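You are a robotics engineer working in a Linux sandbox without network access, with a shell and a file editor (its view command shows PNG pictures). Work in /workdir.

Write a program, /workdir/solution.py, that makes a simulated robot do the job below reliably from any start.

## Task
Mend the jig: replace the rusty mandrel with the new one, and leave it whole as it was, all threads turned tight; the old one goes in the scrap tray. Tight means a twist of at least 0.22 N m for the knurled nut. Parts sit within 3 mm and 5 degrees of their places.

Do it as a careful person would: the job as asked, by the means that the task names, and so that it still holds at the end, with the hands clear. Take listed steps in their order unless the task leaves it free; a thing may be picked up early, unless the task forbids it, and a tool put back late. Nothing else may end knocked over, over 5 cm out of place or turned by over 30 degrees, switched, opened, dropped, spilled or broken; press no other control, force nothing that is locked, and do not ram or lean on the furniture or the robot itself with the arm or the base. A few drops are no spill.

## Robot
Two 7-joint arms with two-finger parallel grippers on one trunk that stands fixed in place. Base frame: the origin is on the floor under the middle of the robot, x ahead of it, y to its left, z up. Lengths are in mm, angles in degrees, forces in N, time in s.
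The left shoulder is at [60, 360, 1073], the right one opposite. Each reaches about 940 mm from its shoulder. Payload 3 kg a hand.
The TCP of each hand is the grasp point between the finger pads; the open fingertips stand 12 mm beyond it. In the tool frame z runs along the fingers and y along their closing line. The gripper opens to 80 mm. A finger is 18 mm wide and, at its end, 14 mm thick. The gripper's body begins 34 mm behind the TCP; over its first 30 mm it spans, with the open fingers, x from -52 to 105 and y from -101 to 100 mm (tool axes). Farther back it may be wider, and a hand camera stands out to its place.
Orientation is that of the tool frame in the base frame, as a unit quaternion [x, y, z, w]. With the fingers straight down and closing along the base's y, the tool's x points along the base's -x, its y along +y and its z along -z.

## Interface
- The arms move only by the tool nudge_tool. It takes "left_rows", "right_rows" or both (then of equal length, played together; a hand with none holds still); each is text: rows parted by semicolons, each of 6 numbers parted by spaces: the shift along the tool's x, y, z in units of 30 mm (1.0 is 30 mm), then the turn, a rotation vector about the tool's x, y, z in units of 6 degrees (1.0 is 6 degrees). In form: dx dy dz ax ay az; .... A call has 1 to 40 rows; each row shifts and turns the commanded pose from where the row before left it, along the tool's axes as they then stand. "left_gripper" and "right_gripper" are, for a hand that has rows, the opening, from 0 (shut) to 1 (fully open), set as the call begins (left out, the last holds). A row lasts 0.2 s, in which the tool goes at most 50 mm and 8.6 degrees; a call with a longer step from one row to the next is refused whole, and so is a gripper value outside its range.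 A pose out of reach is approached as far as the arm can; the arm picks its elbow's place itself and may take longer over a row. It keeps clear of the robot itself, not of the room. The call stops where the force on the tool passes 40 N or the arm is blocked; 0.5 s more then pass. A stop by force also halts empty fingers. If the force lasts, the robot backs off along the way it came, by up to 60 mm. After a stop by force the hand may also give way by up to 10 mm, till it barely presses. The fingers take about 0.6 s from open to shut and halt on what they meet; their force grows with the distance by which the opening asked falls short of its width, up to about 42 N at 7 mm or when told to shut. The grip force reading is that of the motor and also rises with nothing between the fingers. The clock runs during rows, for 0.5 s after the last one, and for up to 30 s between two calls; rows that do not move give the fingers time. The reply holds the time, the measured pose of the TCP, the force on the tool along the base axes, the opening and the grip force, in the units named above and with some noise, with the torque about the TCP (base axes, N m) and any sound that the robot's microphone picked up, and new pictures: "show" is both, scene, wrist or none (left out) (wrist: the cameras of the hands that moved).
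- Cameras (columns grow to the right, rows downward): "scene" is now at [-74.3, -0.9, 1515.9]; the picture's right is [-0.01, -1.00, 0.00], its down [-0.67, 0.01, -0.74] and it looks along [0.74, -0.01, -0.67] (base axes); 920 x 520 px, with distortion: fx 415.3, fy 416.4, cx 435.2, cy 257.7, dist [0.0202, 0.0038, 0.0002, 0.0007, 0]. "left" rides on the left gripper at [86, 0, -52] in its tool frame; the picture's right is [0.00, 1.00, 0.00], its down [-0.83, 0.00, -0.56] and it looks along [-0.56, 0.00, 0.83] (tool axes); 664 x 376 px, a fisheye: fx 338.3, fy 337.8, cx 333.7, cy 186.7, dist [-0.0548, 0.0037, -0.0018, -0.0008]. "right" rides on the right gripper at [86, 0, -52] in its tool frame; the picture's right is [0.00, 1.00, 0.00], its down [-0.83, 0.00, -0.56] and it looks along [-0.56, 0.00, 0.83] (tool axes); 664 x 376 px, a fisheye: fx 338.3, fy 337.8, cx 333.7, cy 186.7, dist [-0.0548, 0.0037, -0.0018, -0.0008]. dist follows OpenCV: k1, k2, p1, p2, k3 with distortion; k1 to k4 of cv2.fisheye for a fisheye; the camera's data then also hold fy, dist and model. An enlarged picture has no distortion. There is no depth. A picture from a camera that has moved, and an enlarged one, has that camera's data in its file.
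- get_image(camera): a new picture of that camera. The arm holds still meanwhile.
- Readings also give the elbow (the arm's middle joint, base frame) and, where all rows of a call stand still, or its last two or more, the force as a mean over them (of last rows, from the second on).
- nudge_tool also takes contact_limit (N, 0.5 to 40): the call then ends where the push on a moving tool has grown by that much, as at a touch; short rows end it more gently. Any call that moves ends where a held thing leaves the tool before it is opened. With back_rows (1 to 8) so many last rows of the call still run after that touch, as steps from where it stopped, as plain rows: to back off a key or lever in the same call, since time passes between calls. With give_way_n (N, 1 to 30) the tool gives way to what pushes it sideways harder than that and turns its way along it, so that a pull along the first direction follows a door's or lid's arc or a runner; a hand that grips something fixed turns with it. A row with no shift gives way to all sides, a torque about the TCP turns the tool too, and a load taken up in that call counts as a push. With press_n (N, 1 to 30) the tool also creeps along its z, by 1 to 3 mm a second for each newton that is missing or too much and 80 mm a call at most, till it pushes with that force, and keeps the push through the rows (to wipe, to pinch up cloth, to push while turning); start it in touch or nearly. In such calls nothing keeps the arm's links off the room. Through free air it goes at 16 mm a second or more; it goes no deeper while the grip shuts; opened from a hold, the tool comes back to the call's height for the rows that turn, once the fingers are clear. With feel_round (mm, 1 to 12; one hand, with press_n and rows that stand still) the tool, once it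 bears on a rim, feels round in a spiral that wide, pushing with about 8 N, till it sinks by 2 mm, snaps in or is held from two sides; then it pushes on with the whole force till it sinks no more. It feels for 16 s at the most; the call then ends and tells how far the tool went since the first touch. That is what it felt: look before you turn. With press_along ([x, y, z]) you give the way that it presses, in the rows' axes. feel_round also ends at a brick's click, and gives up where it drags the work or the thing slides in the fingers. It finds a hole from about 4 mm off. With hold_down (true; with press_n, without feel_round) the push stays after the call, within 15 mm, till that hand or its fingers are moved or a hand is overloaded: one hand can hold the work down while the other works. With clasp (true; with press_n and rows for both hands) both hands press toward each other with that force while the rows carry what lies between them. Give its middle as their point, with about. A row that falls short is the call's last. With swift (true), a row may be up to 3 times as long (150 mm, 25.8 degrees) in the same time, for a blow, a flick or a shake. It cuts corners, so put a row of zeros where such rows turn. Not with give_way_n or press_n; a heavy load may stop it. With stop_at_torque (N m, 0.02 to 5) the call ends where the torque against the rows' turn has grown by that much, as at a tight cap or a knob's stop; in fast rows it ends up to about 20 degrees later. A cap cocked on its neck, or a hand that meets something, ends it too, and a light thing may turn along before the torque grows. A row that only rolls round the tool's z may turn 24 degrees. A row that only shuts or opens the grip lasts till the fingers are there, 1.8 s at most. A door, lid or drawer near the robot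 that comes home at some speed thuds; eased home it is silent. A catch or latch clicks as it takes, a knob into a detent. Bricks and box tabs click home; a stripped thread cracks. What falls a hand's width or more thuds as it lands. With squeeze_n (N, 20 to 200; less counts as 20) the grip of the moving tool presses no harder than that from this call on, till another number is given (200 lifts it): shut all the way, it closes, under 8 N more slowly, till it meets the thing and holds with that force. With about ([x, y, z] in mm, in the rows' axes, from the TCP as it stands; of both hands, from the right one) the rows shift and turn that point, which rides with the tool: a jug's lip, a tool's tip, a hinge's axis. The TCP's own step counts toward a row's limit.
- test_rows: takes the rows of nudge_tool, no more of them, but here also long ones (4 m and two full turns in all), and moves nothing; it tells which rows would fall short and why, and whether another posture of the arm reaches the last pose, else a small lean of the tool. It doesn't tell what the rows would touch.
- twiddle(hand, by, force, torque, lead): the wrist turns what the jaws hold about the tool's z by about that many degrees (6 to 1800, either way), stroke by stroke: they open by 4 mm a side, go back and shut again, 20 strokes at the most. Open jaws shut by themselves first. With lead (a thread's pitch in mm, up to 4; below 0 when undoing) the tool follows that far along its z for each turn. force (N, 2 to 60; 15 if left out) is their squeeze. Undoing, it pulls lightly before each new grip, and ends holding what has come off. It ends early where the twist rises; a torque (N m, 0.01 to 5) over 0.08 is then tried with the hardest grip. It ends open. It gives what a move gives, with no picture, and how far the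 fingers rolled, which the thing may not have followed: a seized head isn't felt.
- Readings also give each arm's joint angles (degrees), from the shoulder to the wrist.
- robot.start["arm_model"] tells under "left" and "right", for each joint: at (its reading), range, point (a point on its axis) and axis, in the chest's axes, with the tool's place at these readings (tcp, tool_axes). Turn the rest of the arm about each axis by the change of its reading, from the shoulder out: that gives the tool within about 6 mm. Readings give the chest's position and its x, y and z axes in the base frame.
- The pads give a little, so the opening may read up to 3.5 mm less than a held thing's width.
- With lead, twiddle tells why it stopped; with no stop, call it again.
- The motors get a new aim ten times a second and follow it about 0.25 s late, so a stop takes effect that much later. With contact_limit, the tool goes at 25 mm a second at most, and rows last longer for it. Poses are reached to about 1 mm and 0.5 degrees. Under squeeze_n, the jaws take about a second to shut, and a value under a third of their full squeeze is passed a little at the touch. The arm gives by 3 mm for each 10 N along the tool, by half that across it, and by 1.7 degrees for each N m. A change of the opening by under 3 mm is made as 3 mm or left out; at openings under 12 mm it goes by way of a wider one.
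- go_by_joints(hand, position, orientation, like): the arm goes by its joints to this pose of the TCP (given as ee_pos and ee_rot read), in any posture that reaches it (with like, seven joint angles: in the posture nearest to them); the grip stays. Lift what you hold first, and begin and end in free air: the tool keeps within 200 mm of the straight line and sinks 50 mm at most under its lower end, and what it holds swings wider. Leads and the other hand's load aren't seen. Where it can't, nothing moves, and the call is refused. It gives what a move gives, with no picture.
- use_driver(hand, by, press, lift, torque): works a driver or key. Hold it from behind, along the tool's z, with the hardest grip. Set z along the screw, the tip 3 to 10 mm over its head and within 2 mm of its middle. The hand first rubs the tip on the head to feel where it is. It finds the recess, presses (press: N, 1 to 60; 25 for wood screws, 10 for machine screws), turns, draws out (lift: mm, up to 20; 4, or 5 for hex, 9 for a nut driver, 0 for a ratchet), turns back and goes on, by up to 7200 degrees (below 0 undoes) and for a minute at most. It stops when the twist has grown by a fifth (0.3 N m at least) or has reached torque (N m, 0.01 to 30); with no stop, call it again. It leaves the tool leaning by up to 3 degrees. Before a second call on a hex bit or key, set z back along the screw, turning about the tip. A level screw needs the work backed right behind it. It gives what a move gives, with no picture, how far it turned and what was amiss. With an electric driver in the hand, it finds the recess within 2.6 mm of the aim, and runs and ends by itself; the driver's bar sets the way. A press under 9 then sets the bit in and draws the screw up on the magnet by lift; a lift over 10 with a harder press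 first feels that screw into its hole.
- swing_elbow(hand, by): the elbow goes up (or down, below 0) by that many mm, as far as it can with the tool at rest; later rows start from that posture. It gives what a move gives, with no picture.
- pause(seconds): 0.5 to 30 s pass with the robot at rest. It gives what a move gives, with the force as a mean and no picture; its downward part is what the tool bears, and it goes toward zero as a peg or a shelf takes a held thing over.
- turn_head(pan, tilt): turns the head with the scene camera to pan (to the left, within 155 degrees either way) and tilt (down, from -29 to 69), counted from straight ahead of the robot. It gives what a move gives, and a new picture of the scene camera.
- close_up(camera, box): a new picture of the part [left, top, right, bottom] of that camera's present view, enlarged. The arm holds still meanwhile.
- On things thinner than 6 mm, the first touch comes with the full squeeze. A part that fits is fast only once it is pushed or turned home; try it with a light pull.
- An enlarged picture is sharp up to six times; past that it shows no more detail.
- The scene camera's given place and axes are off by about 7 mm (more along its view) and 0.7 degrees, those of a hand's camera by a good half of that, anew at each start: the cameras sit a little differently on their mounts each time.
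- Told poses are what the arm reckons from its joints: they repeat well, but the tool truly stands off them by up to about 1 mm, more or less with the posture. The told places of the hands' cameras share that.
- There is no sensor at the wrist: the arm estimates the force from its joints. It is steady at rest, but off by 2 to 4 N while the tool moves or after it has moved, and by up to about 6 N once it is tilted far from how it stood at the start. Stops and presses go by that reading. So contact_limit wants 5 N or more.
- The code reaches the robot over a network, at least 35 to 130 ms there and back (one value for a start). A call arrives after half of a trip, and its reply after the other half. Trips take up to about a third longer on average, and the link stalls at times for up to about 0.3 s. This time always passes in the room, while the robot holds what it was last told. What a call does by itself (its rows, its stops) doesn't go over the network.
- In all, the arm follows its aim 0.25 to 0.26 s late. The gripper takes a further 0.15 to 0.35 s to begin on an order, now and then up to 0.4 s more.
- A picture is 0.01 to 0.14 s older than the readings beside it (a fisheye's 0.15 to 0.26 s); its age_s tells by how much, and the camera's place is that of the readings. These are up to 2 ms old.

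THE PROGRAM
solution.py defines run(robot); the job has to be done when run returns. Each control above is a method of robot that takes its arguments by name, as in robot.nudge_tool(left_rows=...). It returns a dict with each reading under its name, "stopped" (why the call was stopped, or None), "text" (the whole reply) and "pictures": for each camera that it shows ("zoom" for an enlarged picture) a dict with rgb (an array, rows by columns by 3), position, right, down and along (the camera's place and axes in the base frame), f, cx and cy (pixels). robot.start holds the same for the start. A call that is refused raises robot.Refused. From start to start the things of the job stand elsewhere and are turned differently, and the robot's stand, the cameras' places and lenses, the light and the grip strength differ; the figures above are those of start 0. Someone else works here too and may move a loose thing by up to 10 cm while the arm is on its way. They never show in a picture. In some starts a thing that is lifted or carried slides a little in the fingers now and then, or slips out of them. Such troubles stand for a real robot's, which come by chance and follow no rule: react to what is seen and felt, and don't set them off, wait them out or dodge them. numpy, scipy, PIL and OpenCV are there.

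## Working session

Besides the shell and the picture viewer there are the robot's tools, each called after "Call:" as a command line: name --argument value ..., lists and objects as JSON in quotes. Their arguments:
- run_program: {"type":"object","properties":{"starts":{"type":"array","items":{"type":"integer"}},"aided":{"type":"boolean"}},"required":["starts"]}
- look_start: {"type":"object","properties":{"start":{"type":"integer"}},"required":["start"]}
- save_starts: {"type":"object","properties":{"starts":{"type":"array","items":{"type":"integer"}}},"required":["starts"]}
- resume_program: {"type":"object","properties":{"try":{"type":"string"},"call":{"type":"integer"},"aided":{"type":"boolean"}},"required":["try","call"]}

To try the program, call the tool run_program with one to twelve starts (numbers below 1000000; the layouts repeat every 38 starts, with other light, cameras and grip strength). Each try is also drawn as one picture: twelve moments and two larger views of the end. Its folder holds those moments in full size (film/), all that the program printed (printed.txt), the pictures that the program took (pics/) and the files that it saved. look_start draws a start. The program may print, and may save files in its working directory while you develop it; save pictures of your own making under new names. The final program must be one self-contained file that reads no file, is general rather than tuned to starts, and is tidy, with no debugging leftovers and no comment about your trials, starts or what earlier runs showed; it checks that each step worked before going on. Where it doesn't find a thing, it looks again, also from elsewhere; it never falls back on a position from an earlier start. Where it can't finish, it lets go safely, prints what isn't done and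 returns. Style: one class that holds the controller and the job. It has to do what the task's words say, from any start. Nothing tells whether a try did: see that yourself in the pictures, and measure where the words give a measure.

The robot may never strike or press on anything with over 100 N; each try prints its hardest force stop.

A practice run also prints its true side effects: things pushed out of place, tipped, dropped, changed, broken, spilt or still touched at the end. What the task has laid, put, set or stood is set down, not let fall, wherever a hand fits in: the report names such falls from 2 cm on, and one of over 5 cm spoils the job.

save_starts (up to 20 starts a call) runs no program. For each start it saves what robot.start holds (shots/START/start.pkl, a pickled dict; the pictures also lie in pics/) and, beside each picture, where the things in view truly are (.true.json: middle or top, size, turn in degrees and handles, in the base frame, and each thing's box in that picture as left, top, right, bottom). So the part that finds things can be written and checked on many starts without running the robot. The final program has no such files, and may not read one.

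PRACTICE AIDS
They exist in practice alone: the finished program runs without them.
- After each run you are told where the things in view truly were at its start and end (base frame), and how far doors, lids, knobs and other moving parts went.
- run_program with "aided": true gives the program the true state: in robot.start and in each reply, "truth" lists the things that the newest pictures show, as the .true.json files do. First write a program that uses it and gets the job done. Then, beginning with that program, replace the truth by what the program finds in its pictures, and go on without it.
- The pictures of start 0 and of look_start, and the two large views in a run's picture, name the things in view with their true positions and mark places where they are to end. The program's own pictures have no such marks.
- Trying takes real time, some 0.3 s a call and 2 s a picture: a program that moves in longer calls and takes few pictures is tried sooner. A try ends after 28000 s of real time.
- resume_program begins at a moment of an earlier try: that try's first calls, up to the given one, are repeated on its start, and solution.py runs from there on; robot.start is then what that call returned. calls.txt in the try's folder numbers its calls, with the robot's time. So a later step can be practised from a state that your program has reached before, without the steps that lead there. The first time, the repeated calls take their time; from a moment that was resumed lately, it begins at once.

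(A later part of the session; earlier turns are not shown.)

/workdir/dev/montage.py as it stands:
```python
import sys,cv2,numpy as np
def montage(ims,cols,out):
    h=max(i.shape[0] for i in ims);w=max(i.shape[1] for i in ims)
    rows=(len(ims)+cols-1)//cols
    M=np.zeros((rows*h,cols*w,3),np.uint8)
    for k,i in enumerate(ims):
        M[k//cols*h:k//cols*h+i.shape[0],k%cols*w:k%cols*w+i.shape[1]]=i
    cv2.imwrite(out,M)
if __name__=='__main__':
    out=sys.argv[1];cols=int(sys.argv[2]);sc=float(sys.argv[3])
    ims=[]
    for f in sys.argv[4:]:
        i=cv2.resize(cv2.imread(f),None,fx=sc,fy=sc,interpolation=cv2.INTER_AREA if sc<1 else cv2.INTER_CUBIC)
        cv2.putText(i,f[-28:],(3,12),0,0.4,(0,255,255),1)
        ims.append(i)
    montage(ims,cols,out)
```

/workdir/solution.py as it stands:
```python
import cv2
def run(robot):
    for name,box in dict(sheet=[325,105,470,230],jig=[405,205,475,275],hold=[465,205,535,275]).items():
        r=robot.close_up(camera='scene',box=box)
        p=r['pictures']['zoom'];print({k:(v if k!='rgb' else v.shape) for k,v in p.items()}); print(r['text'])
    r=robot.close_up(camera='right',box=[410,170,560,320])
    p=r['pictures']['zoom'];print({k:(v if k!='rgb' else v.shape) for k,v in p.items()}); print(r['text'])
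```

View /workdir/dev/m.png

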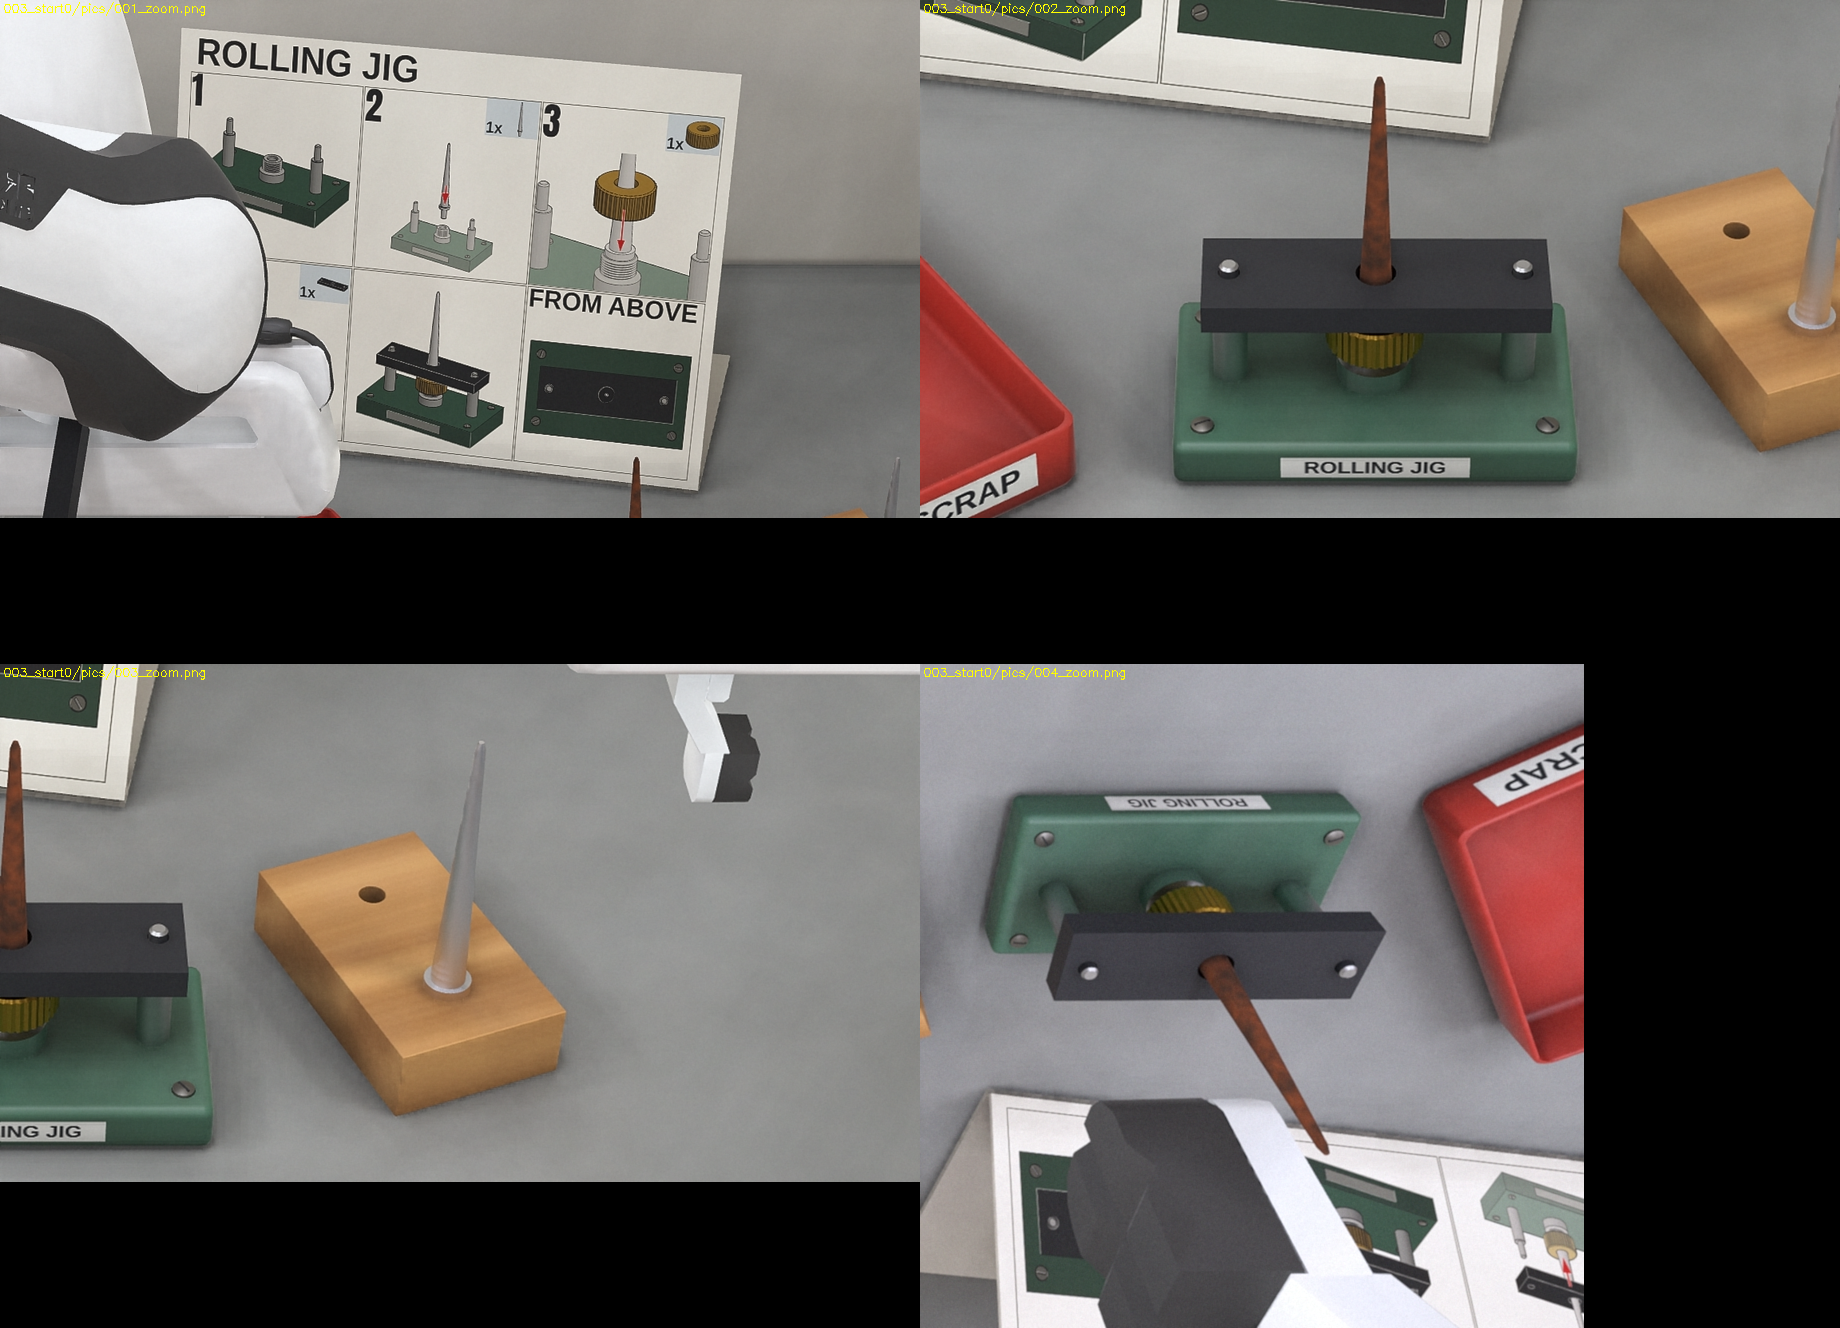

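View /workdir/runs/003_start0/film.png

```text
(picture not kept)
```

```bash
cd /workdir; cat > dev/lib.py <<'E'
import numpy as np, cv2, pickle, json
from scipy.spatial.transform import Rotation as Rot
np.set_printoptions(precision=2,suppress=True,linewidth=160)
def unit(v):
    v=np.asarray(v,float);return v/np.linalg.norm(v)
def rot(axis,deg): return Rot.from_rotvec(unit(axis)*np.radians(deg)).as_matrix()
def frame(z,x):
    z=unit(z);x=np.asarray(x,float);x=unit(x-z*(x@z));return np.column_stack([x,np.cross(z,x),z])
def side(az,dip,cam_up=True):
    a,d=np.radians([az,dip])
    z=np.array([np.cos(a)*np.cos(d),np.sin(a)*np.cos(d),-np.sin(d)])
    x=np.array([np.cos(a)*np.sin(d),np.sin(a)*np.sin(d),np.cos(d)])
    return frame(z,x if cam_up else -x)
class Kin:
    def __init__(s,start,hand):
        m=start['arm_model'][hand]
        s.at=np.array(m['at']);s.rng=np.array(m['range']);C=np.array(start['chest axes']).T;c=np.array(start['chest position'])
        s.pt=np.array(m['point'])@C.T+c;s.ax=np.array(m['axis'])@C.T;s.ax/=np.linalg.norm(s.ax,axis=1)[:,None]
        s.tcp=C@np.array(m['tcp'])+c;s.R0=Rot.from_matrix(C@np.array(m['tool_axes']).T).as_matrix()
    def fk(s,q):
        R=np.eye(3);t=np.zeros(3);P=[];A=[]
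        for i in range(7):
            P.append(R@s.pt[i]+t);A.append(R@s.ax[i])
            r=cv2.Rodrigues(s.ax[i]*np.radians(q[i]-s.at[i]))[0]
            t=t+R@(s.pt[i]-r@s.pt[i]);R=R@r
        return R@s.tcp+t,R@s.R0,np.array(P),np.array(A)
    def ik(s,p,R,q0,it=80,margin=3):
        q=np.array(q0,float)
        for k in range(it):
            p1,R1,P,A=s.fk(q)
            e=np.r_[(p-p1)/300,cv2.Rodrigues(R@R1.T)[0].ravel()]
            if np.linalg.norm(e)<1e-3: return q,True
            J=np.vstack([np.cross(A,p1-P).T/300,A.T])
            dq=J.T@np.linalg.solve(J@J.T+1e-3*np.eye(6),e)
            dq*=min(1,0.3/np.abs(dq).max())
            q=np.clip(q+np.degrees(dq),s.rng[:,0]+margin,s.rng[:,1]-margin)
        return q,False
class Dev:
    def __init__(s,robot):
        s.r=robot;s.last=dict(robot.start)
    def upd(s,r,show=True):
        s.last.update({k:v for k,v in r.items() if k!='pictures'});return r
    def pose(s,h):
        return np.array(s.last[h+'_ee_pos'],float),Rot.from_quat(s.last[h+'_ee_rot']).as_matrix()
    def rows(s,h,path):
        p,R=s.pose(h);out=[]
        for p1,R1 in path:
            out.append(' '.join('%.5f'%v for v in np.r_[R.T@(p1-p)/30,Rot.from_matrix(R.T@R1).as_rotvec(degrees=True)/6]));p,R=p1,R1
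        return ';'.join(out)
    def line(s,h,p1,R1=None,mm=30,deg=7):
        p,R=s.pose(h);p1=np.array(p1,float);R1=R if R1 is None else R1
        w=Rot.from_matrix(R1@R.T).as_rotvec()
        n=int(max(1,np.ceil(np.linalg.norm(p1-p)/mm),np.ceil(np.degrees(np.linalg.norm(w))/deg)))
        return [(p+(p1-p)*k/n,Rot.from_rotvec(w*k/n).as_matrix()@R) for k in range(1,n+1)]
    def play(s,h,path,grip=None,**kw):
        for i in range(0,len(path),40):
            a={h+'_rows':s.rows(h,path[i:i+40])}
            if grip is not None:a[h+'_gripper']=min(1,grip/80)
            r=s.upd(s.r.nudge_tool(**a,**kw))
            if r['stopped']:break
        return r
    def move(s,h,p,R=None,mm=30,deg=7,grip=None,**kw):
        return s.play(h,s.line(h,p,R,mm,deg),grip,**kw)
    def grip(s,h,w,n=4,**kw):
        return s.upd(s.r.nudge_tool(**{h+'_rows':';'.join(['0 0 0 0 0 0']*n),h+'_gripper':w/80},**kw))
    def joints(s,h,p,R,like=None):
        kw={} if like is None else dict(like=[float(v) for v in like])
        return s.upd(s.r.go_by_joints(hand=h,position=[float(v) for v in p],orientation=[float(v) for v in Rot.from_matrix(R).as_quat()],**kw))
    def say(s,h,tag='',r=None):
        L=s.last;p,R=s.pose(h)
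        print(tag,'t',L['time_s'],p,'z',R[:,2],'x',R[:,0],'F',L[h+'_contact_force'],'T',L[h+'_ft_torque'],'w',L[h+'_grip_width'],L[h+'_finger_force'],'q',L[h+'_joint angles'],'stop',L.get('stopped'))
    def cam(s,c):
        r=s.r.get_image(camera=c);return r['pictures'][c]
    def zoom(s,c,P,rad,pic=None):
        pic=pic or s.cam(c)
        u=project(pic,P);d=np.linalg.norm(np.array(P)-pic['position']);h=rad*pic['f']/d
        H,W=pic['rgb'].shape[:2]
        b=[max(0,u[0]-h),max(0,u[1]-h),min(W,u[0]+h),min(H,u[1]+h)]
        return s.r.close_up(camera=c,box=[int(round(v)) for v in b])['pictures']['zoom']
def project(pic,P):
    P=np.asarray(P,float);M=np.array([pic['right'],pic['down'],pic['along']]);q=(P.reshape(-1,3)-pic['position'])@M.T
    x=q[:,:2]/q[:,2:];r2=(x**2).sum(1,keepdims=True);m=pic.get('model')
    if m=='fisheye':
        r=np.hypot(q[:,0],q[:,1])[:,None]+1e-9;t=np.arctan2(r,q[:,2:]);k=pic['dist']
        x=q[:,:2]/r*t*(1+k[0]*t**2+k[1]*t**4+k[2]*t**6+k[3]*t**8)
    elif m=='radial':
        k=pic['dist'];x=x*(1+k[0]*r2+k[1]*r2**2)
    u=x*[pic['f'],pic.get('fy',pic['f'])]+[pic['cx'],pic['cy']]
    return u.reshape(P.shape[:-1]+(2,))
def load(f):
    p=json.load(open(f[:-4]+'.json'));p={k:(np.array(v) if isinstance(v,list) else v) for k,v in p.items()};p['rgb']=cv2.imread(f)[:,:,::-1].copy();return p
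def truth(r):
    return {t['name']:t for t in r['truth'] if 'centre' in t}
E
cat > dev/mk.sh <<'E'
#!/bin/bash
# usage: mk.sh experiment.py : solution.py = lib + experiment
cat /workdir/dev/lib.py /workdir/$1 > /workdir/solution.py
E
chmod +x dev/mk.sh
cat > dev/e1.py <<'E'
def run(robot):
    d=Dev(robot)
    print(robot.start.get('truth'))
    d.move('left',[450,380,1100]);d.say('left')
    P=np.array([430,-30,1080.])
    sc=robot.start['pictures']['scene']
    v=unit(P-sc['position'])
    # tool y along the line of sight
    z=unit(np.cross(np.cross(v,[0.3,0.6,-0.7]),v));x=np.cross(v,z)
    for R in [frame(z,x),frame(z,v),frame(z,-x)]:
        try:
            d.joints('right',P,R);d.say('right')
            d.zoom('scene',P-R[:,2]*50,130)
            d.zoom('scene',P-R[:,2]*15,50)
        except robot.Refused as e: print(e)
    d.grip('right',35)
    r=robot.get_image(camera='right')
    robot.close_up(camera='right',box=[200,200,470,376])
E
dev/mk.sh dev/e1.py
```

```text
(no output)
```

Call:
run_program --starts '[0]' --aided true

```text
start 0: the program ran to its end; ended at 19 s after 19 calls; force stops 0; side effects: none; picture: runs/004_start0/film.png
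truly, at the start (base frame, mm): new mandrel middle [802.0, -197.0, 798.0], turned -68.0 degrees; paper rest middle [785.0, -30.0, 782.0], turned -90.0 degrees; knurled nut middle [785.0, -30.0, 764.0], turned -90.0 degrees; rusty mandrel middle [785.0, -30.0, 810.0], turned -90.0 degrees; scrap tray top [795.0, 173.0, 724.0], turned -55.0 degrees; scrap tray middle [795.0, 173.0, 735.0], turned -55.0 degrees; mandrel holder middle [830.0, -185.0, 735.0], turned -68.0 degrees
truly, at the end (base frame, mm): new mandrel middle [802.0, -197.0, 798.0], turned -68.0 degrees; paper rest middle [785.0, -30.0, 782.0], turned -90.0 degrees; knurled nut middle [785.0, -30.0, 764.0], turned -90.0 degrees; rusty mandrel middle [785.0, -30.0, 810.0], turned -90.0 degrees; scrap tray top [795.0, 173.0, 724.0], turned -55.0 degrees
[{'name': 'new mandrel', 'centre': [802.0, -197.0, 798.0], 'size': [18.0, 18.0, 132.0], 'yaw': -68.0, 'tilt': 0, 'foot_top_z': [732.0, 864.0]}, {'name': 'paper rest', 'centre': [785.0, -30.0, 782.0], 'size': [128.0, 40.0, 12.0], 'yaw': -90.0, 'tilt': 0, 'foot_top_z': [776.0, 788.0]}, {'name': 'knurled nut', 'centre': [785.0, -30.0, 764.0], 'size': [35.0, 35.0, 16.0], 'yaw': -90.0, 'tilt': 0, 'foot_top_z': [756.0, 772.0]}, {'name': 'rusty mandrel', 'centre': [785.0, -30.0, 810.0], 'size': [18.0, 18.0, 132.0], 'yaw': -90.0, 'tilt': 0, 'foot_top_z': [744.0, 876.0]}, {'name': 'scrap tray', 'top': [795.0, 173.0, 724.0], 'size': [94.0, 184.0], 'yaw': -55.0}, {'name': 'scrap tray', 'centre': [795.0, 173.0, 735.0], 'size': [100.0, 190.0, 30.0], 'yaw': -55.0, 'tilt': 0, 'foot_top_z': [720.0, 750.0]}, {'name': 'mandrel holder', 'centre': [830.0, -185.0, 735.0], 'size': [70.0, 120.0, 30.0], 'yaw': -68.0, 'tilt': 0, 'foot_top_z': [720.0, 750.0]}]
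 t 2.2 [ 450.   380.4 1099.7] z [ 0. -0. -1.] x [-1.  0. -0.] F [1.0, -1.9, 0.5] T [0.11, 0.07, -0.09] w 80.1 0.1 q [3.9, -29.4, -6.2, 143.4, -3.2, 65.7, -0.3] stop None
 t 5.0 [ 430.4  -30.5 1080.2] z [-0.28  0.88 -0.38] x [0.59 0.47 0.66] F [-5.3, -3.1, -1.3] T [-0.04, -0.19, -0.69] w 80.1 0.0 q [6.4, -8.0, 15.3, 138.5, 76.9, 74.0, 96.8] stop None
 t 12.2 [ 429.9  -30.1 1079.7] z [-0.28  0.88 -0.38] x [ 0.76 -0.04 -0.65] F [-5.1, -3.6, 1.0] T [-0.08, -0.21, -0.55] w 80.1 0.2 q [108.9, -52.4, -77.3, 144.2, 27.1, 34.0, -144.3] stop None
 t 15.4 [ 430.1  -29.8 1080.3] z [-0.28  0.88 -0.38] x [-0.59 -0.47 -0.66] F [-4.3, -0.9, 3.5] T [-0.51, -0.19, -0.58] w 80.1 0.0 q [48.7, -8.7, -25.3, 138.9, 73.5, 68.6, -81.8] stop None
```

```bash
cd /workdir; ls runs/004_start0/pics/*.png; python3 dev/montage.py dev/m.png 2 1 runs/004_start0/pics/*zoom.png runs/004_start0/pics/01*right.png
```

```text
runs/004_start0/pics/000_left.png
runs/004_start0/pics/000_right.png
runs/004_start0/pics/000_scene.png
runs/004_start0/pics/004_scene.png
runs/004_start0/pics/005_zoom.png
runs/004_start0/pics/006_scene.png
runs/004_start0/pics/007_zoom.png
runs/004_start0/pics/010_scene.png
runs/004_start0/pics/011_zoom.png
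runs/004_start0/pics/012_scene.png
runs/004_start0/pics/013_zoom.png
runs/004_start0/pics/015_scene.png
runs/004_start0/pics/016_zoom.png
runs/004_start0/pics/017_scene.png
runs/004_start0/pics/018_zoom.png
runs/004_start0/pics/020_right.png
runs/004_start0/pics/021_zoom.png[ WARN:0@0.104] global loadsave.cpp:275 findDecoder imread_('runs/004_start0/pics/01*right.png'): can't open/read file: check file path/integrity
Traceback (most recent call last):
  File "/workdir/dev/montage.py", line 13, in <module>
    i=cv2.resize(cv2.imread(f),None,fx=sc,fy=sc,interpolation=cv2.INTER_AREA if sc<1 else cv2.INTER_CUBIC)
cv2.error: OpenCV(4.12.0) /io/opencv/modules/imgproc/src/resize.cpp:4208: error: (-215:Assertion failed) !ssize.empty() in function 'resize'
```

View /workdir/dev/m.png

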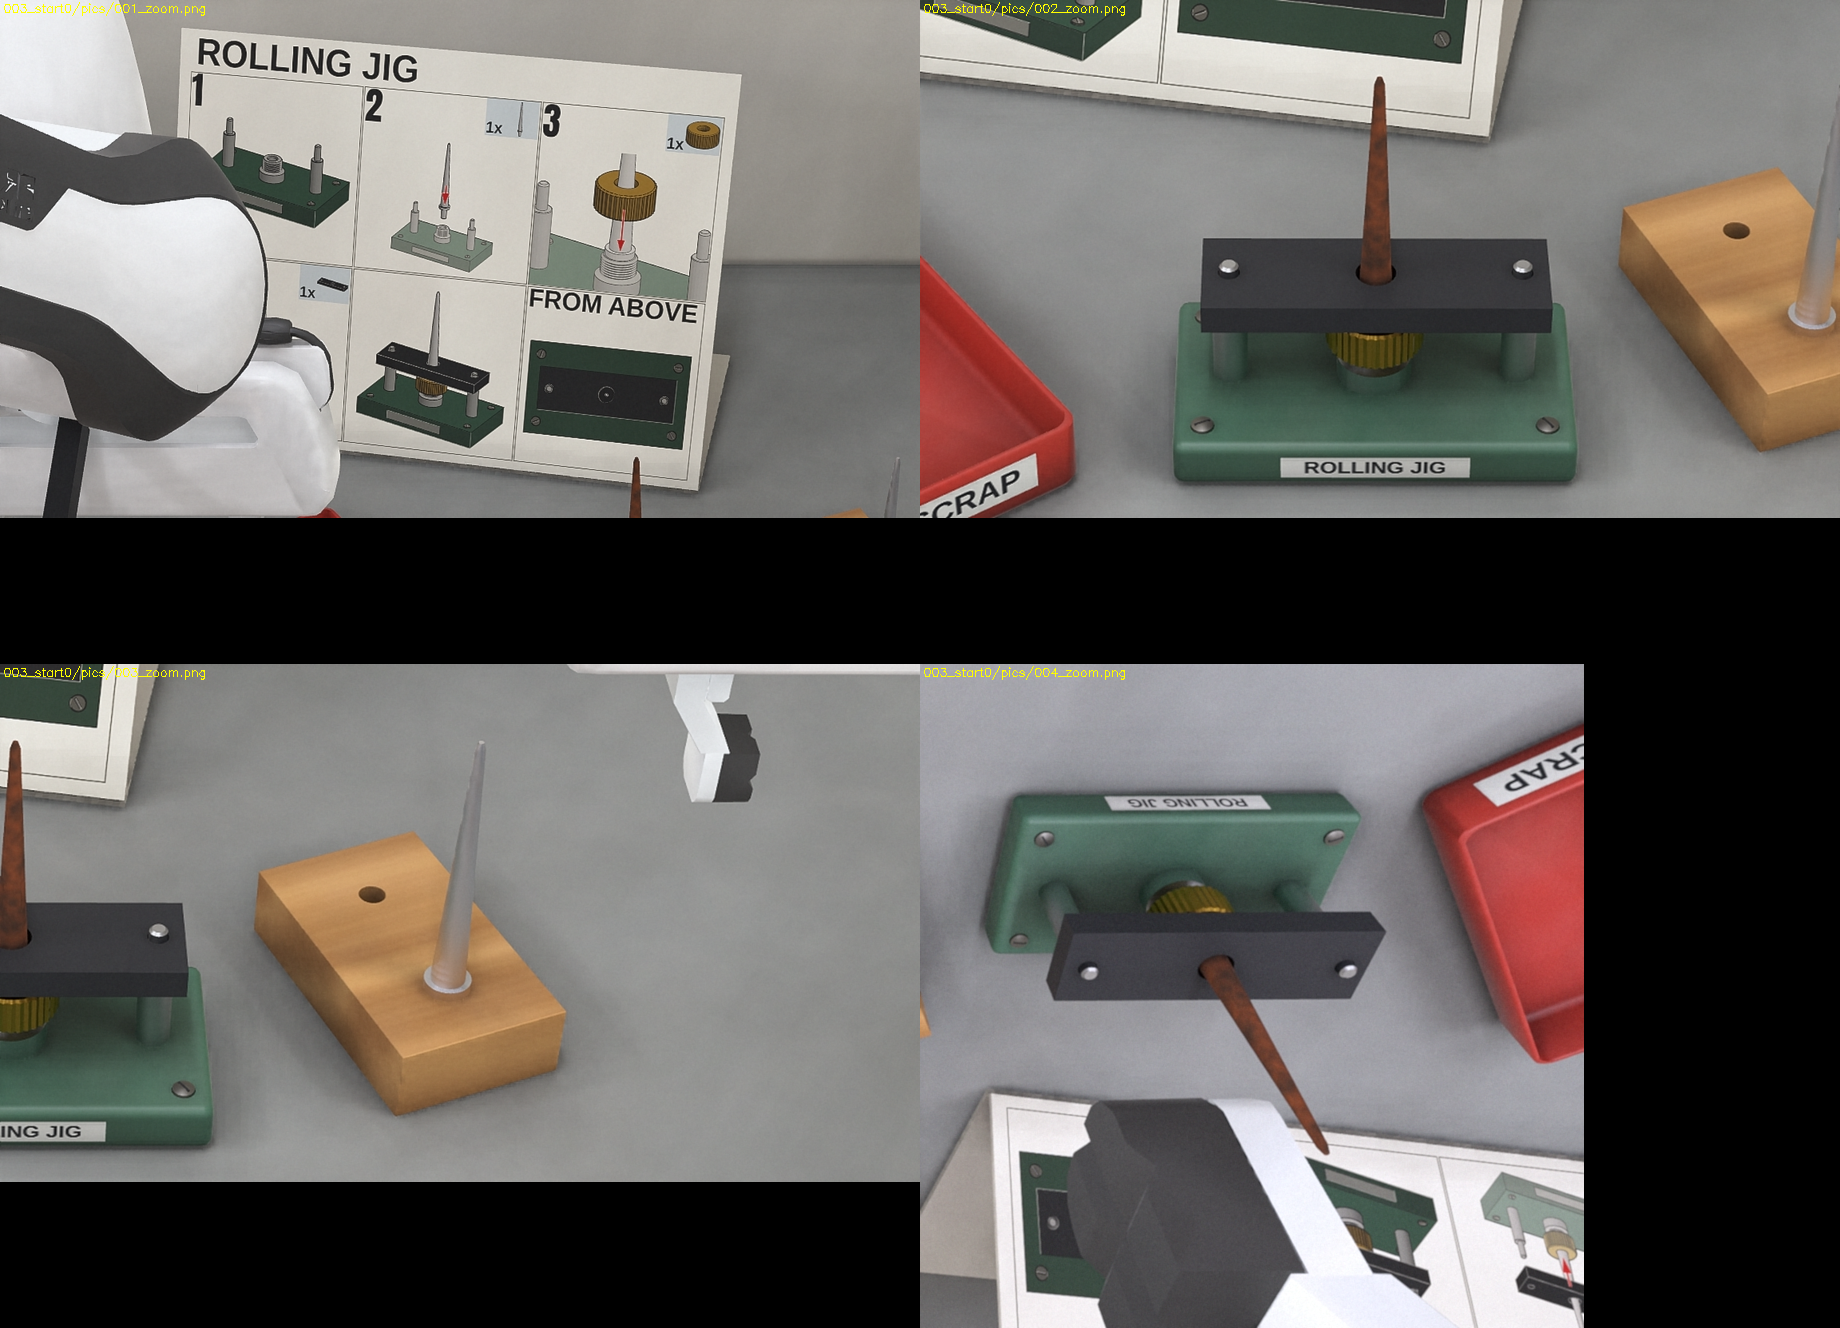

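```bash
cd /workdir; python3 - <<'E'
import sys;sys.path.insert(0,'dev')
from lib import *;from montage import montage
D='runs/004_start0/pics/'
P=np.array([430,-30,1080.]);sc=load(D+'000_scene.png');v=unit(P-sc['position'])
z=unit(np.cross(np.cross(v,[0.3,0.6,-0.7]),v));x=np.cross(v,z)
ims=[]
for R,fs in zip([frame(z,x),frame(z,v),frame(z,-x)],[('005','007'),('011','013'),('016','018')]):
  for f in fs:
    p=load(D+f+'_zoom.png');im=p['rgb'][:,:,::-1].copy()
    st=20 if f==fs[0] else 10
    for a in range(-120,121,st):
        for b in range(-200,41,st):
            u=project(p,P+x*a+z*b);cv2.circle(im,tuple(int(round(t)) for t in u),3 if a==0 and b==0 else 1,(0,0,255),-1)
    ims.append(im)
ims+= [cv2.imread(D+'020_right.png'),cv2.imread(D+'021_zoom.png')]
montage(ims,2,'dev/m.png')
E
```

```text
(no output)
```

View /workdir/dev/m.png

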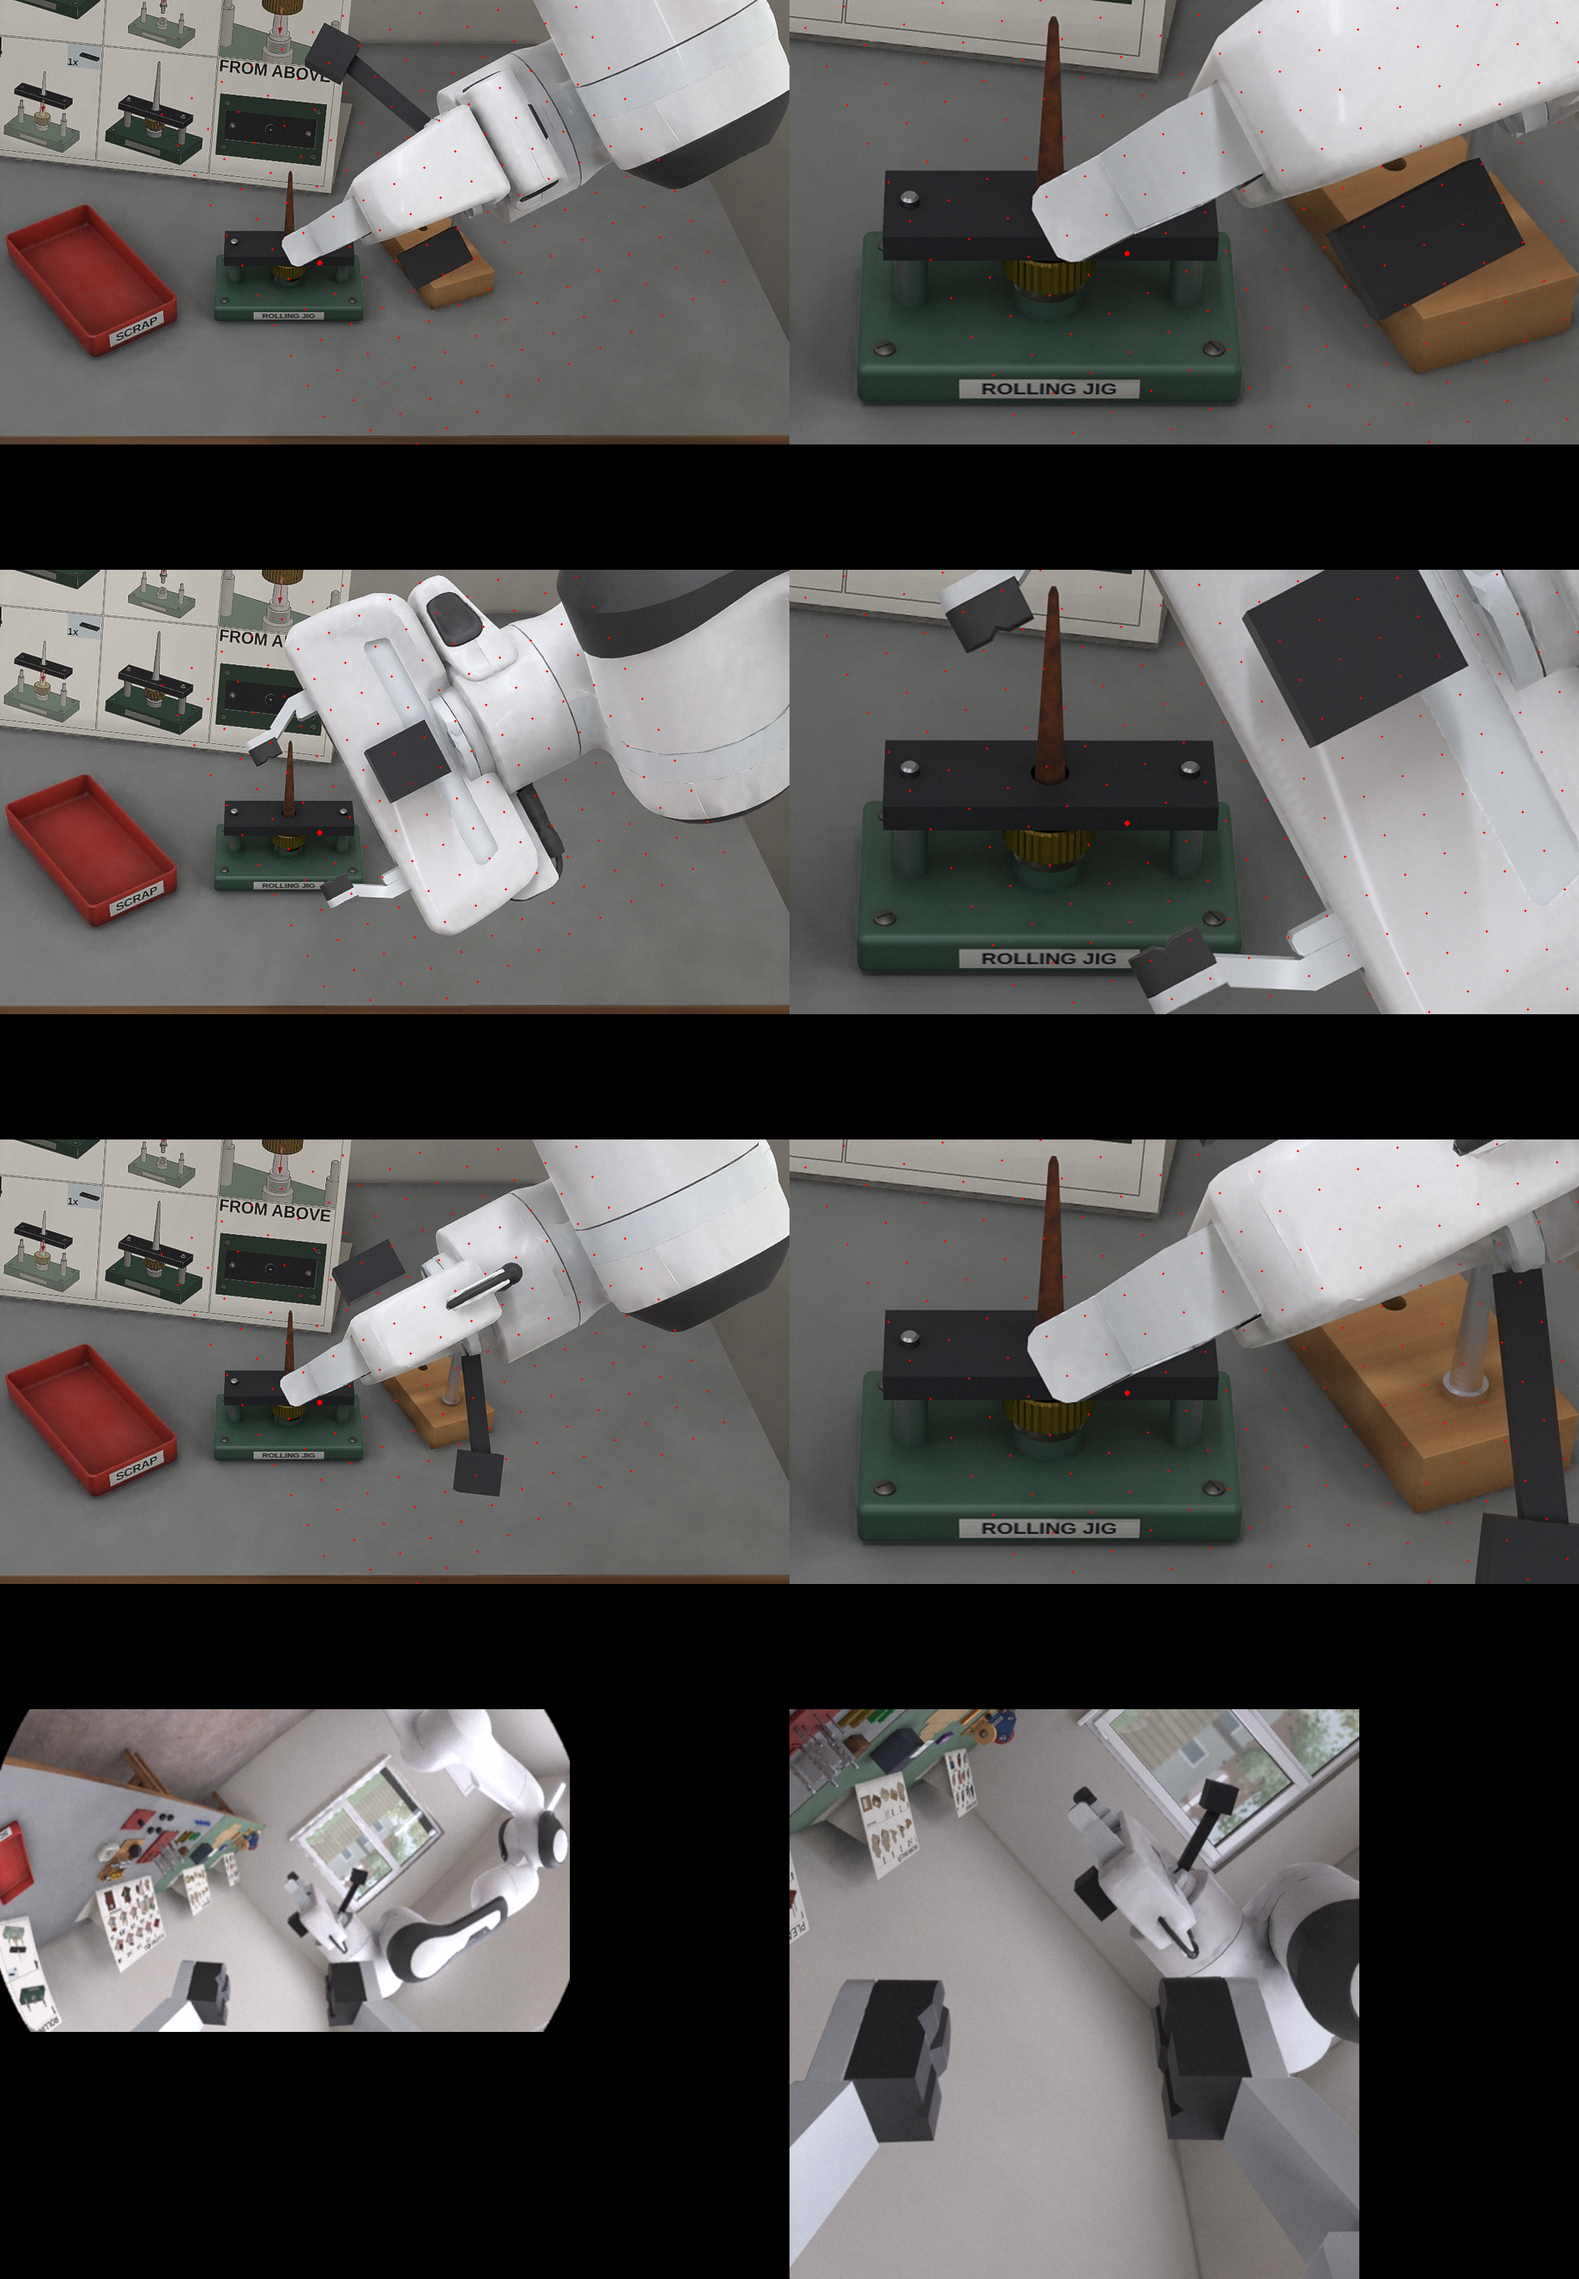

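```bash
cd /workdir; cat > dev/e2.py <<'E'
def run(robot):
    d=Dev(robot);T=truth(robot.start)
    J=np.array(T['knurled nut']['centre'])
    th=np.radians(35)
    R=frame([0,-np.sin(th),-np.cos(th)],[0,1,0])
    G=J+[0,36,18+2]
    d.move('left',G+[0,20,140],R,grip=60);d.say('left')
    d.zoom('left',J+[0,0,20],70)
    d.move('left',G+[0,0,30],R);d.say('left')
    d.move('left',G,R,mm=5,contact_limit=10);d.say('left')
    d.zoom('scene',J+[0,20,30],90)
    d.cam('left')
    d.grip('left',0);d.say('left','gripped')
    d.move('left',G+[0,0,10],R,mm=2);d.say('left')
    d.move('left',G+[0,0,125],R,mm=10);d.say('left')
    d.cam('left')
    d.zoom('scene',J+[0,20,70],110)
    d.move('left',G+[-100,330,150],R);d.say('left')
    print(d.last['truth'])
    d.zoom('scene',J+[0,0,0],45)
    d.move('right',J+[-90,0,150],side(0,90,False));d.say('right')
    d.zoom('right',J,70)
    d.zoom('right',J,25)
E
dev/mk.sh dev/e2.py
```

```text
(no output)
```

Call:
run_program --starts '[0]' --aided true

```text
start 0: the program ran to its end; ended at 23 s after 22 calls; force stops 0; side effects: rol rest is still touched; picture: runs/005_start0/film.png
truly, at the start (base frame, mm): new mandrel middle [802.0, -197.0, 798.0], turned -68.0 degrees; paper rest middle [785.0, -30.0, 782.0], turned -90.0 degrees; knurled nut middle [785.0, -30.0, 764.0], turned -90.0 degrees; rusty mandrel middle [785.0, -30.0, 810.0], turned -90.0 degrees; scrap tray top [795.0, 173.0, 724.0], turned -55.0 degrees; scrap tray middle [795.0, 173.0, 735.0], turned -55.0 degrees; mandrel holder middle [830.0, -185.0, 735.0], turned -68.0 degrees
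truly, at the end (base frame, mm): new mandrel middle [802.0, -197.0, 798.0], turned -68.0 degrees; paper rest middle [685.0, 298.0, 932.0], turned -90.0 degrees; knurled nut middle [785.0, -30.0, 764.0], turned -90.0 degrees; rusty mandrel middle [785.0, -30.0, 810.0], turned -90.0 degrees; scrap tray top [795.0, 173.0, 724.0], turned -55.0 degrees; mandrel holder middle [830.0, -185.0, 735.0], turned -68.0 degrees; scrap tray middle [795.0, 173.0, 735.0], turned -55.0 degrees; catch tray middle [795.0, 535.0, 731.0], turned -90.0 degrees; top plate middle [680.0, 580.0, 732.0], turned -90.0 degrees; hand wheel middle [787.0, 660.0, 747.0], turned 112.0 degrees; thumb nut middle [713.0, 687.0, 728.0], turned -90.0 degrees; thumb nut middle [655.0, 687.0, 728.0], turned -90.0 degrees; steel roller middle [850.0, 652.0, 743.0], turned 5.0 degrees; roller rest middle [845.0, 660.0, 732.0], turned -90.0 degrees; leaflet middle [1084.0, 107.0, 853.0], turned -101.0 degrees; brass roller middle [907.0, 660.0, 745.0], turned 0.0 degrees
0.21] w 39.6 41.7 q [4.0, 56.5, 26.2, 66.9, 15.6, 49.7, -82.2] stop None
 t 19.2 [686.4 334.5 932.5] z [ 0.   -0.58 -0.82] x [ 0.    0.82 -0.58] F [1.5, -1.9, -1.5] T [0.05, 0.17, -0.19] w 39.6 42.0 q [-30.6, 28.4, 27.9, 107.1, 27.7, 54.2, -113.3] stop None
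[{'name': 'new mandrel', 'centre': [802.0, -197.0, 798.0], 'size': [18.0, 18.0, 132.0], 'yaw': -68.0, 'tilt': 0, 'foot_top_z': [732.0, 864.0]}, {'name': 'paper rest', 'centre': [686.0, 298.0, 932.0], 'size': [128.0, 40.0, 12.0], 'yaw': -90.0, 'tilt': 0, 'foot_top_z': [925.0, 938.0]}, {'name': 'knurled nut', 'centre': [785.0, -30.0, 764.0], 'size': [35.0, 35.0, 16.0], 'yaw': -90.0, 'tilt': 0, 'foot_top_z': [756.0, 772.0]}, {'name': 'rusty mandrel', 'centre': [785.0, -30.0, 810.0], 'size': [18.0, 18.0, 132.0], 'yaw': -90.0, 'tilt': 0, 'foot_top_z': [744.0, 876.0]}, {'name': 'scrap tray', 'top': [795.0, 173.0, 724.0], 'size': [94.0, 184.0], 'yaw': -55.0}, {'name': 'scrap tray', 'centre': [795.0, 173.0, 735.0], 'size': [100.0, 190.0, 30.0], 'yaw': -55.0, 'tilt': 0, 'foot_top_z': [720.0, 750.0]}, {'name': 'catch tray', 'centre': [795.0, 535.0, 731.0], 'size': [55.0, 50.0, 22.0], 'yaw': -90.0, 'tilt': 0, 'foot_top_z': [720.0, 742.0]}, {'name': 'top plate', 'centre': [680.0, 580.0, 732.0], 'size': [108.0, 74.0, 25.0], 'yaw': -90.0, 'tilt': 0, 'foot_top_z': [720.0, 745.0]}, {'name': 'hand wheel', 'centre': [787.0, 660.0, 747.0], 'size': [41.0, 41.0, 18.0], 'yaw': 112.0, 'tilt': 90, 'foot_top_z': [726.0, 767.0]}, {'name': 'thumb nut', 'centre': [713.0, 687.0, 728.0], 'size': [22.0, 22.0, 16.0], 'yaw': -90.0, 'tilt': 0, 'foot_top_z': [720.0, 736.0]}, {'name': 'thumb nut', 'centre': [655.0, 687.0, 728.0], 'size': [22.0, 22.0, 16.0], 'yaw': -90.0, 'tilt': 0, 'foot_top_z': [720.0, 736.0]}, {'name': 'steel roller', 'centre': [850.0, 652.0, 743.0], 'size': [25.0, 25.0, 121.0], 'yaw': 5.0, 'tilt': 90, 'foot_top_z': [730.0, 756.0]}, {'name': 'mandrel holder', 'centre': [830.0, -185.0, 735.0], 'size': [70.0, 120.0, 30.0], 'yaw': -68.0, 'tilt': 0, 'foot_top_z': [720.0, 750.0]}, {'name': 'roller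 rest', 'centre': [845.0, 660.0, 732.0], 'size': [115.0, 170.0, 25.0], 'yaw': -90.0, 'tilt': 0, 'foot_top_z': [720.0, 745.0]}, {'name': 'brass roller', 'centre': [907.0, 660.0, 745.0], 'size': [25.0, 25.0, 106.0], 'yaw': 0.0, 'tilt': 90, 'foot_top_z': [732.0, 758.0]}]
 t 22.2 [695.1 -30.6 914.5] z [-0. -0. -1.] x [-1.  0.  0.] F [1.3, -0.3, 0.7] T [0.14, -0.11, -0.05] w 80.1 0.0 q [20.3, 39.4, 9.1, 84.7, -7.1, 56.6, 31.3] stop None
```

```bash
cd /workdir; cut -c1-260 runs/005_start0/printed.txt | head -8; ls runs/005_start0/pics/*.png; python3 dev/montage.py dev/m.png 2 1 runs/005_start0/pics/*zoom.png runs/005_start0/pics/01*left.png
```

```text
 t 3.7 [785.1  26.3 922.7] z [-0.   -0.57 -0.82] x [ 0.    0.82 -0.57] F [1.6, 1.0, -2.2] T [-0.33, 0.16, -0.28] w 60.1 0.1 q [2.5, 53.6, 25.6, 69.4, 17.1, 50.5, -83.5] stop None
 t 5.7 [784.9   5.  815.9] z [ 0.   -0.58 -0.82] x [ 0.    0.82 -0.58] F [1.9, -0.6, -0.8] T [-0.07, 0.14, -0.26] w 60.1 0.1 q [5.9, 66.1, 25.1, 63.0, 15.8, 44.6, -86.0] stop None
 t 7.7 [785.    6.8 783.7] z [ 0.   -0.57 -0.82] x [-0.    0.82 -0.57] F [1.1, -0.6, -0.4] T [-0.05, 0.05, -0.15] w 60.1 0.0 q [6.6, 69.7, 24.6, 60.7, 15.4, 43.3, -86.5] stop None
gripped t 10.0 [784.8   6.3 783.5] z [-0.   -0.57 -0.82] x [-0.    0.82 -0.57] F [1.1, -0.2, -0.4] T [-0.04, 0.05, -0.25] w 39.6 41.6 q [6.6, 69.8, 24.7, 60.6, 15.4, 43.4, -86.6] stop None
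 t 11.9 [784.8   6.  793.1] z [ 0.   -0.57 -0.82] x [-0.01  0.82 -0.57] F [1.6, -0.3, -1.6] T [-0.06, 0.15, -0.36] w 39.6 42.6 q [6.4, 68.6, 24.7, 61.5, 15.4, 43.7, -86.1] stop None
 t 14.9 [784.3   7.4 908.5] z [-0.   -0.57 -0.82] x [ 0.    0.82 -0.57] F [0.1, -1.0, -3.5] T [-0.05, -0.04, -0.21] w 39.6 41.7 q [4.0, 56.5, 26.2, 66.9, 15.6, 49.7, -82.2] stop None
 t 19.2 [686.4 334.5 932.5] z [ 0.   -0.58 -0.82] x [ 0.    0.82 -0.58] F [1.5, -1.9, -1.5] T [0.05, 0.17, -0.19] w 39.6 42.0 q [-30.6, 28.4, 27.9, 107.1, 27.7, 54.2, -113.3] stop None
[{'name': 'new mandrel', 'centre': [802.0, -197.0, 798.0], 'size': [18.0, 18.0, 132.0], 'yaw': -68.0, 'tilt': 0, 'foot_top_z': [732.0, 864.0]}, {'name': 'paper rest', 'centre': [686.0, 298.0, 932.0], 'size': [128.0, 40.0, 12.0], 'yaw': -90.0, 'tilt': 0, 'foot_
runs/005_start0/pics/000_left.png
runs/005_start0/pics/000_right.png
runs/005_start0/pics/000_scene.png
runs/005_start0/pics/002_left.png
runs/005_start0/pics/003_zoom.png
runs/005_start0/pics/007_scene.png
runs/005_start0/pics/008_zoom.png
runs/005_start0/pics/009_left.png
runs/005_start0/pics/014_left.png
runs/005_start0/pics/015_scene.png
runs/005_start0/pics/016_zoom.png
runs/005_start0/pics/018_scene.png
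runs/005_start0/pics/019_zoom.png
runs/005_start0/pics/021_right.png
runs/005_start0/pics/022_zoom.png
runs/005_start0/pics/023_right.png
runs/005_start0/pics/024_zoom.png
```

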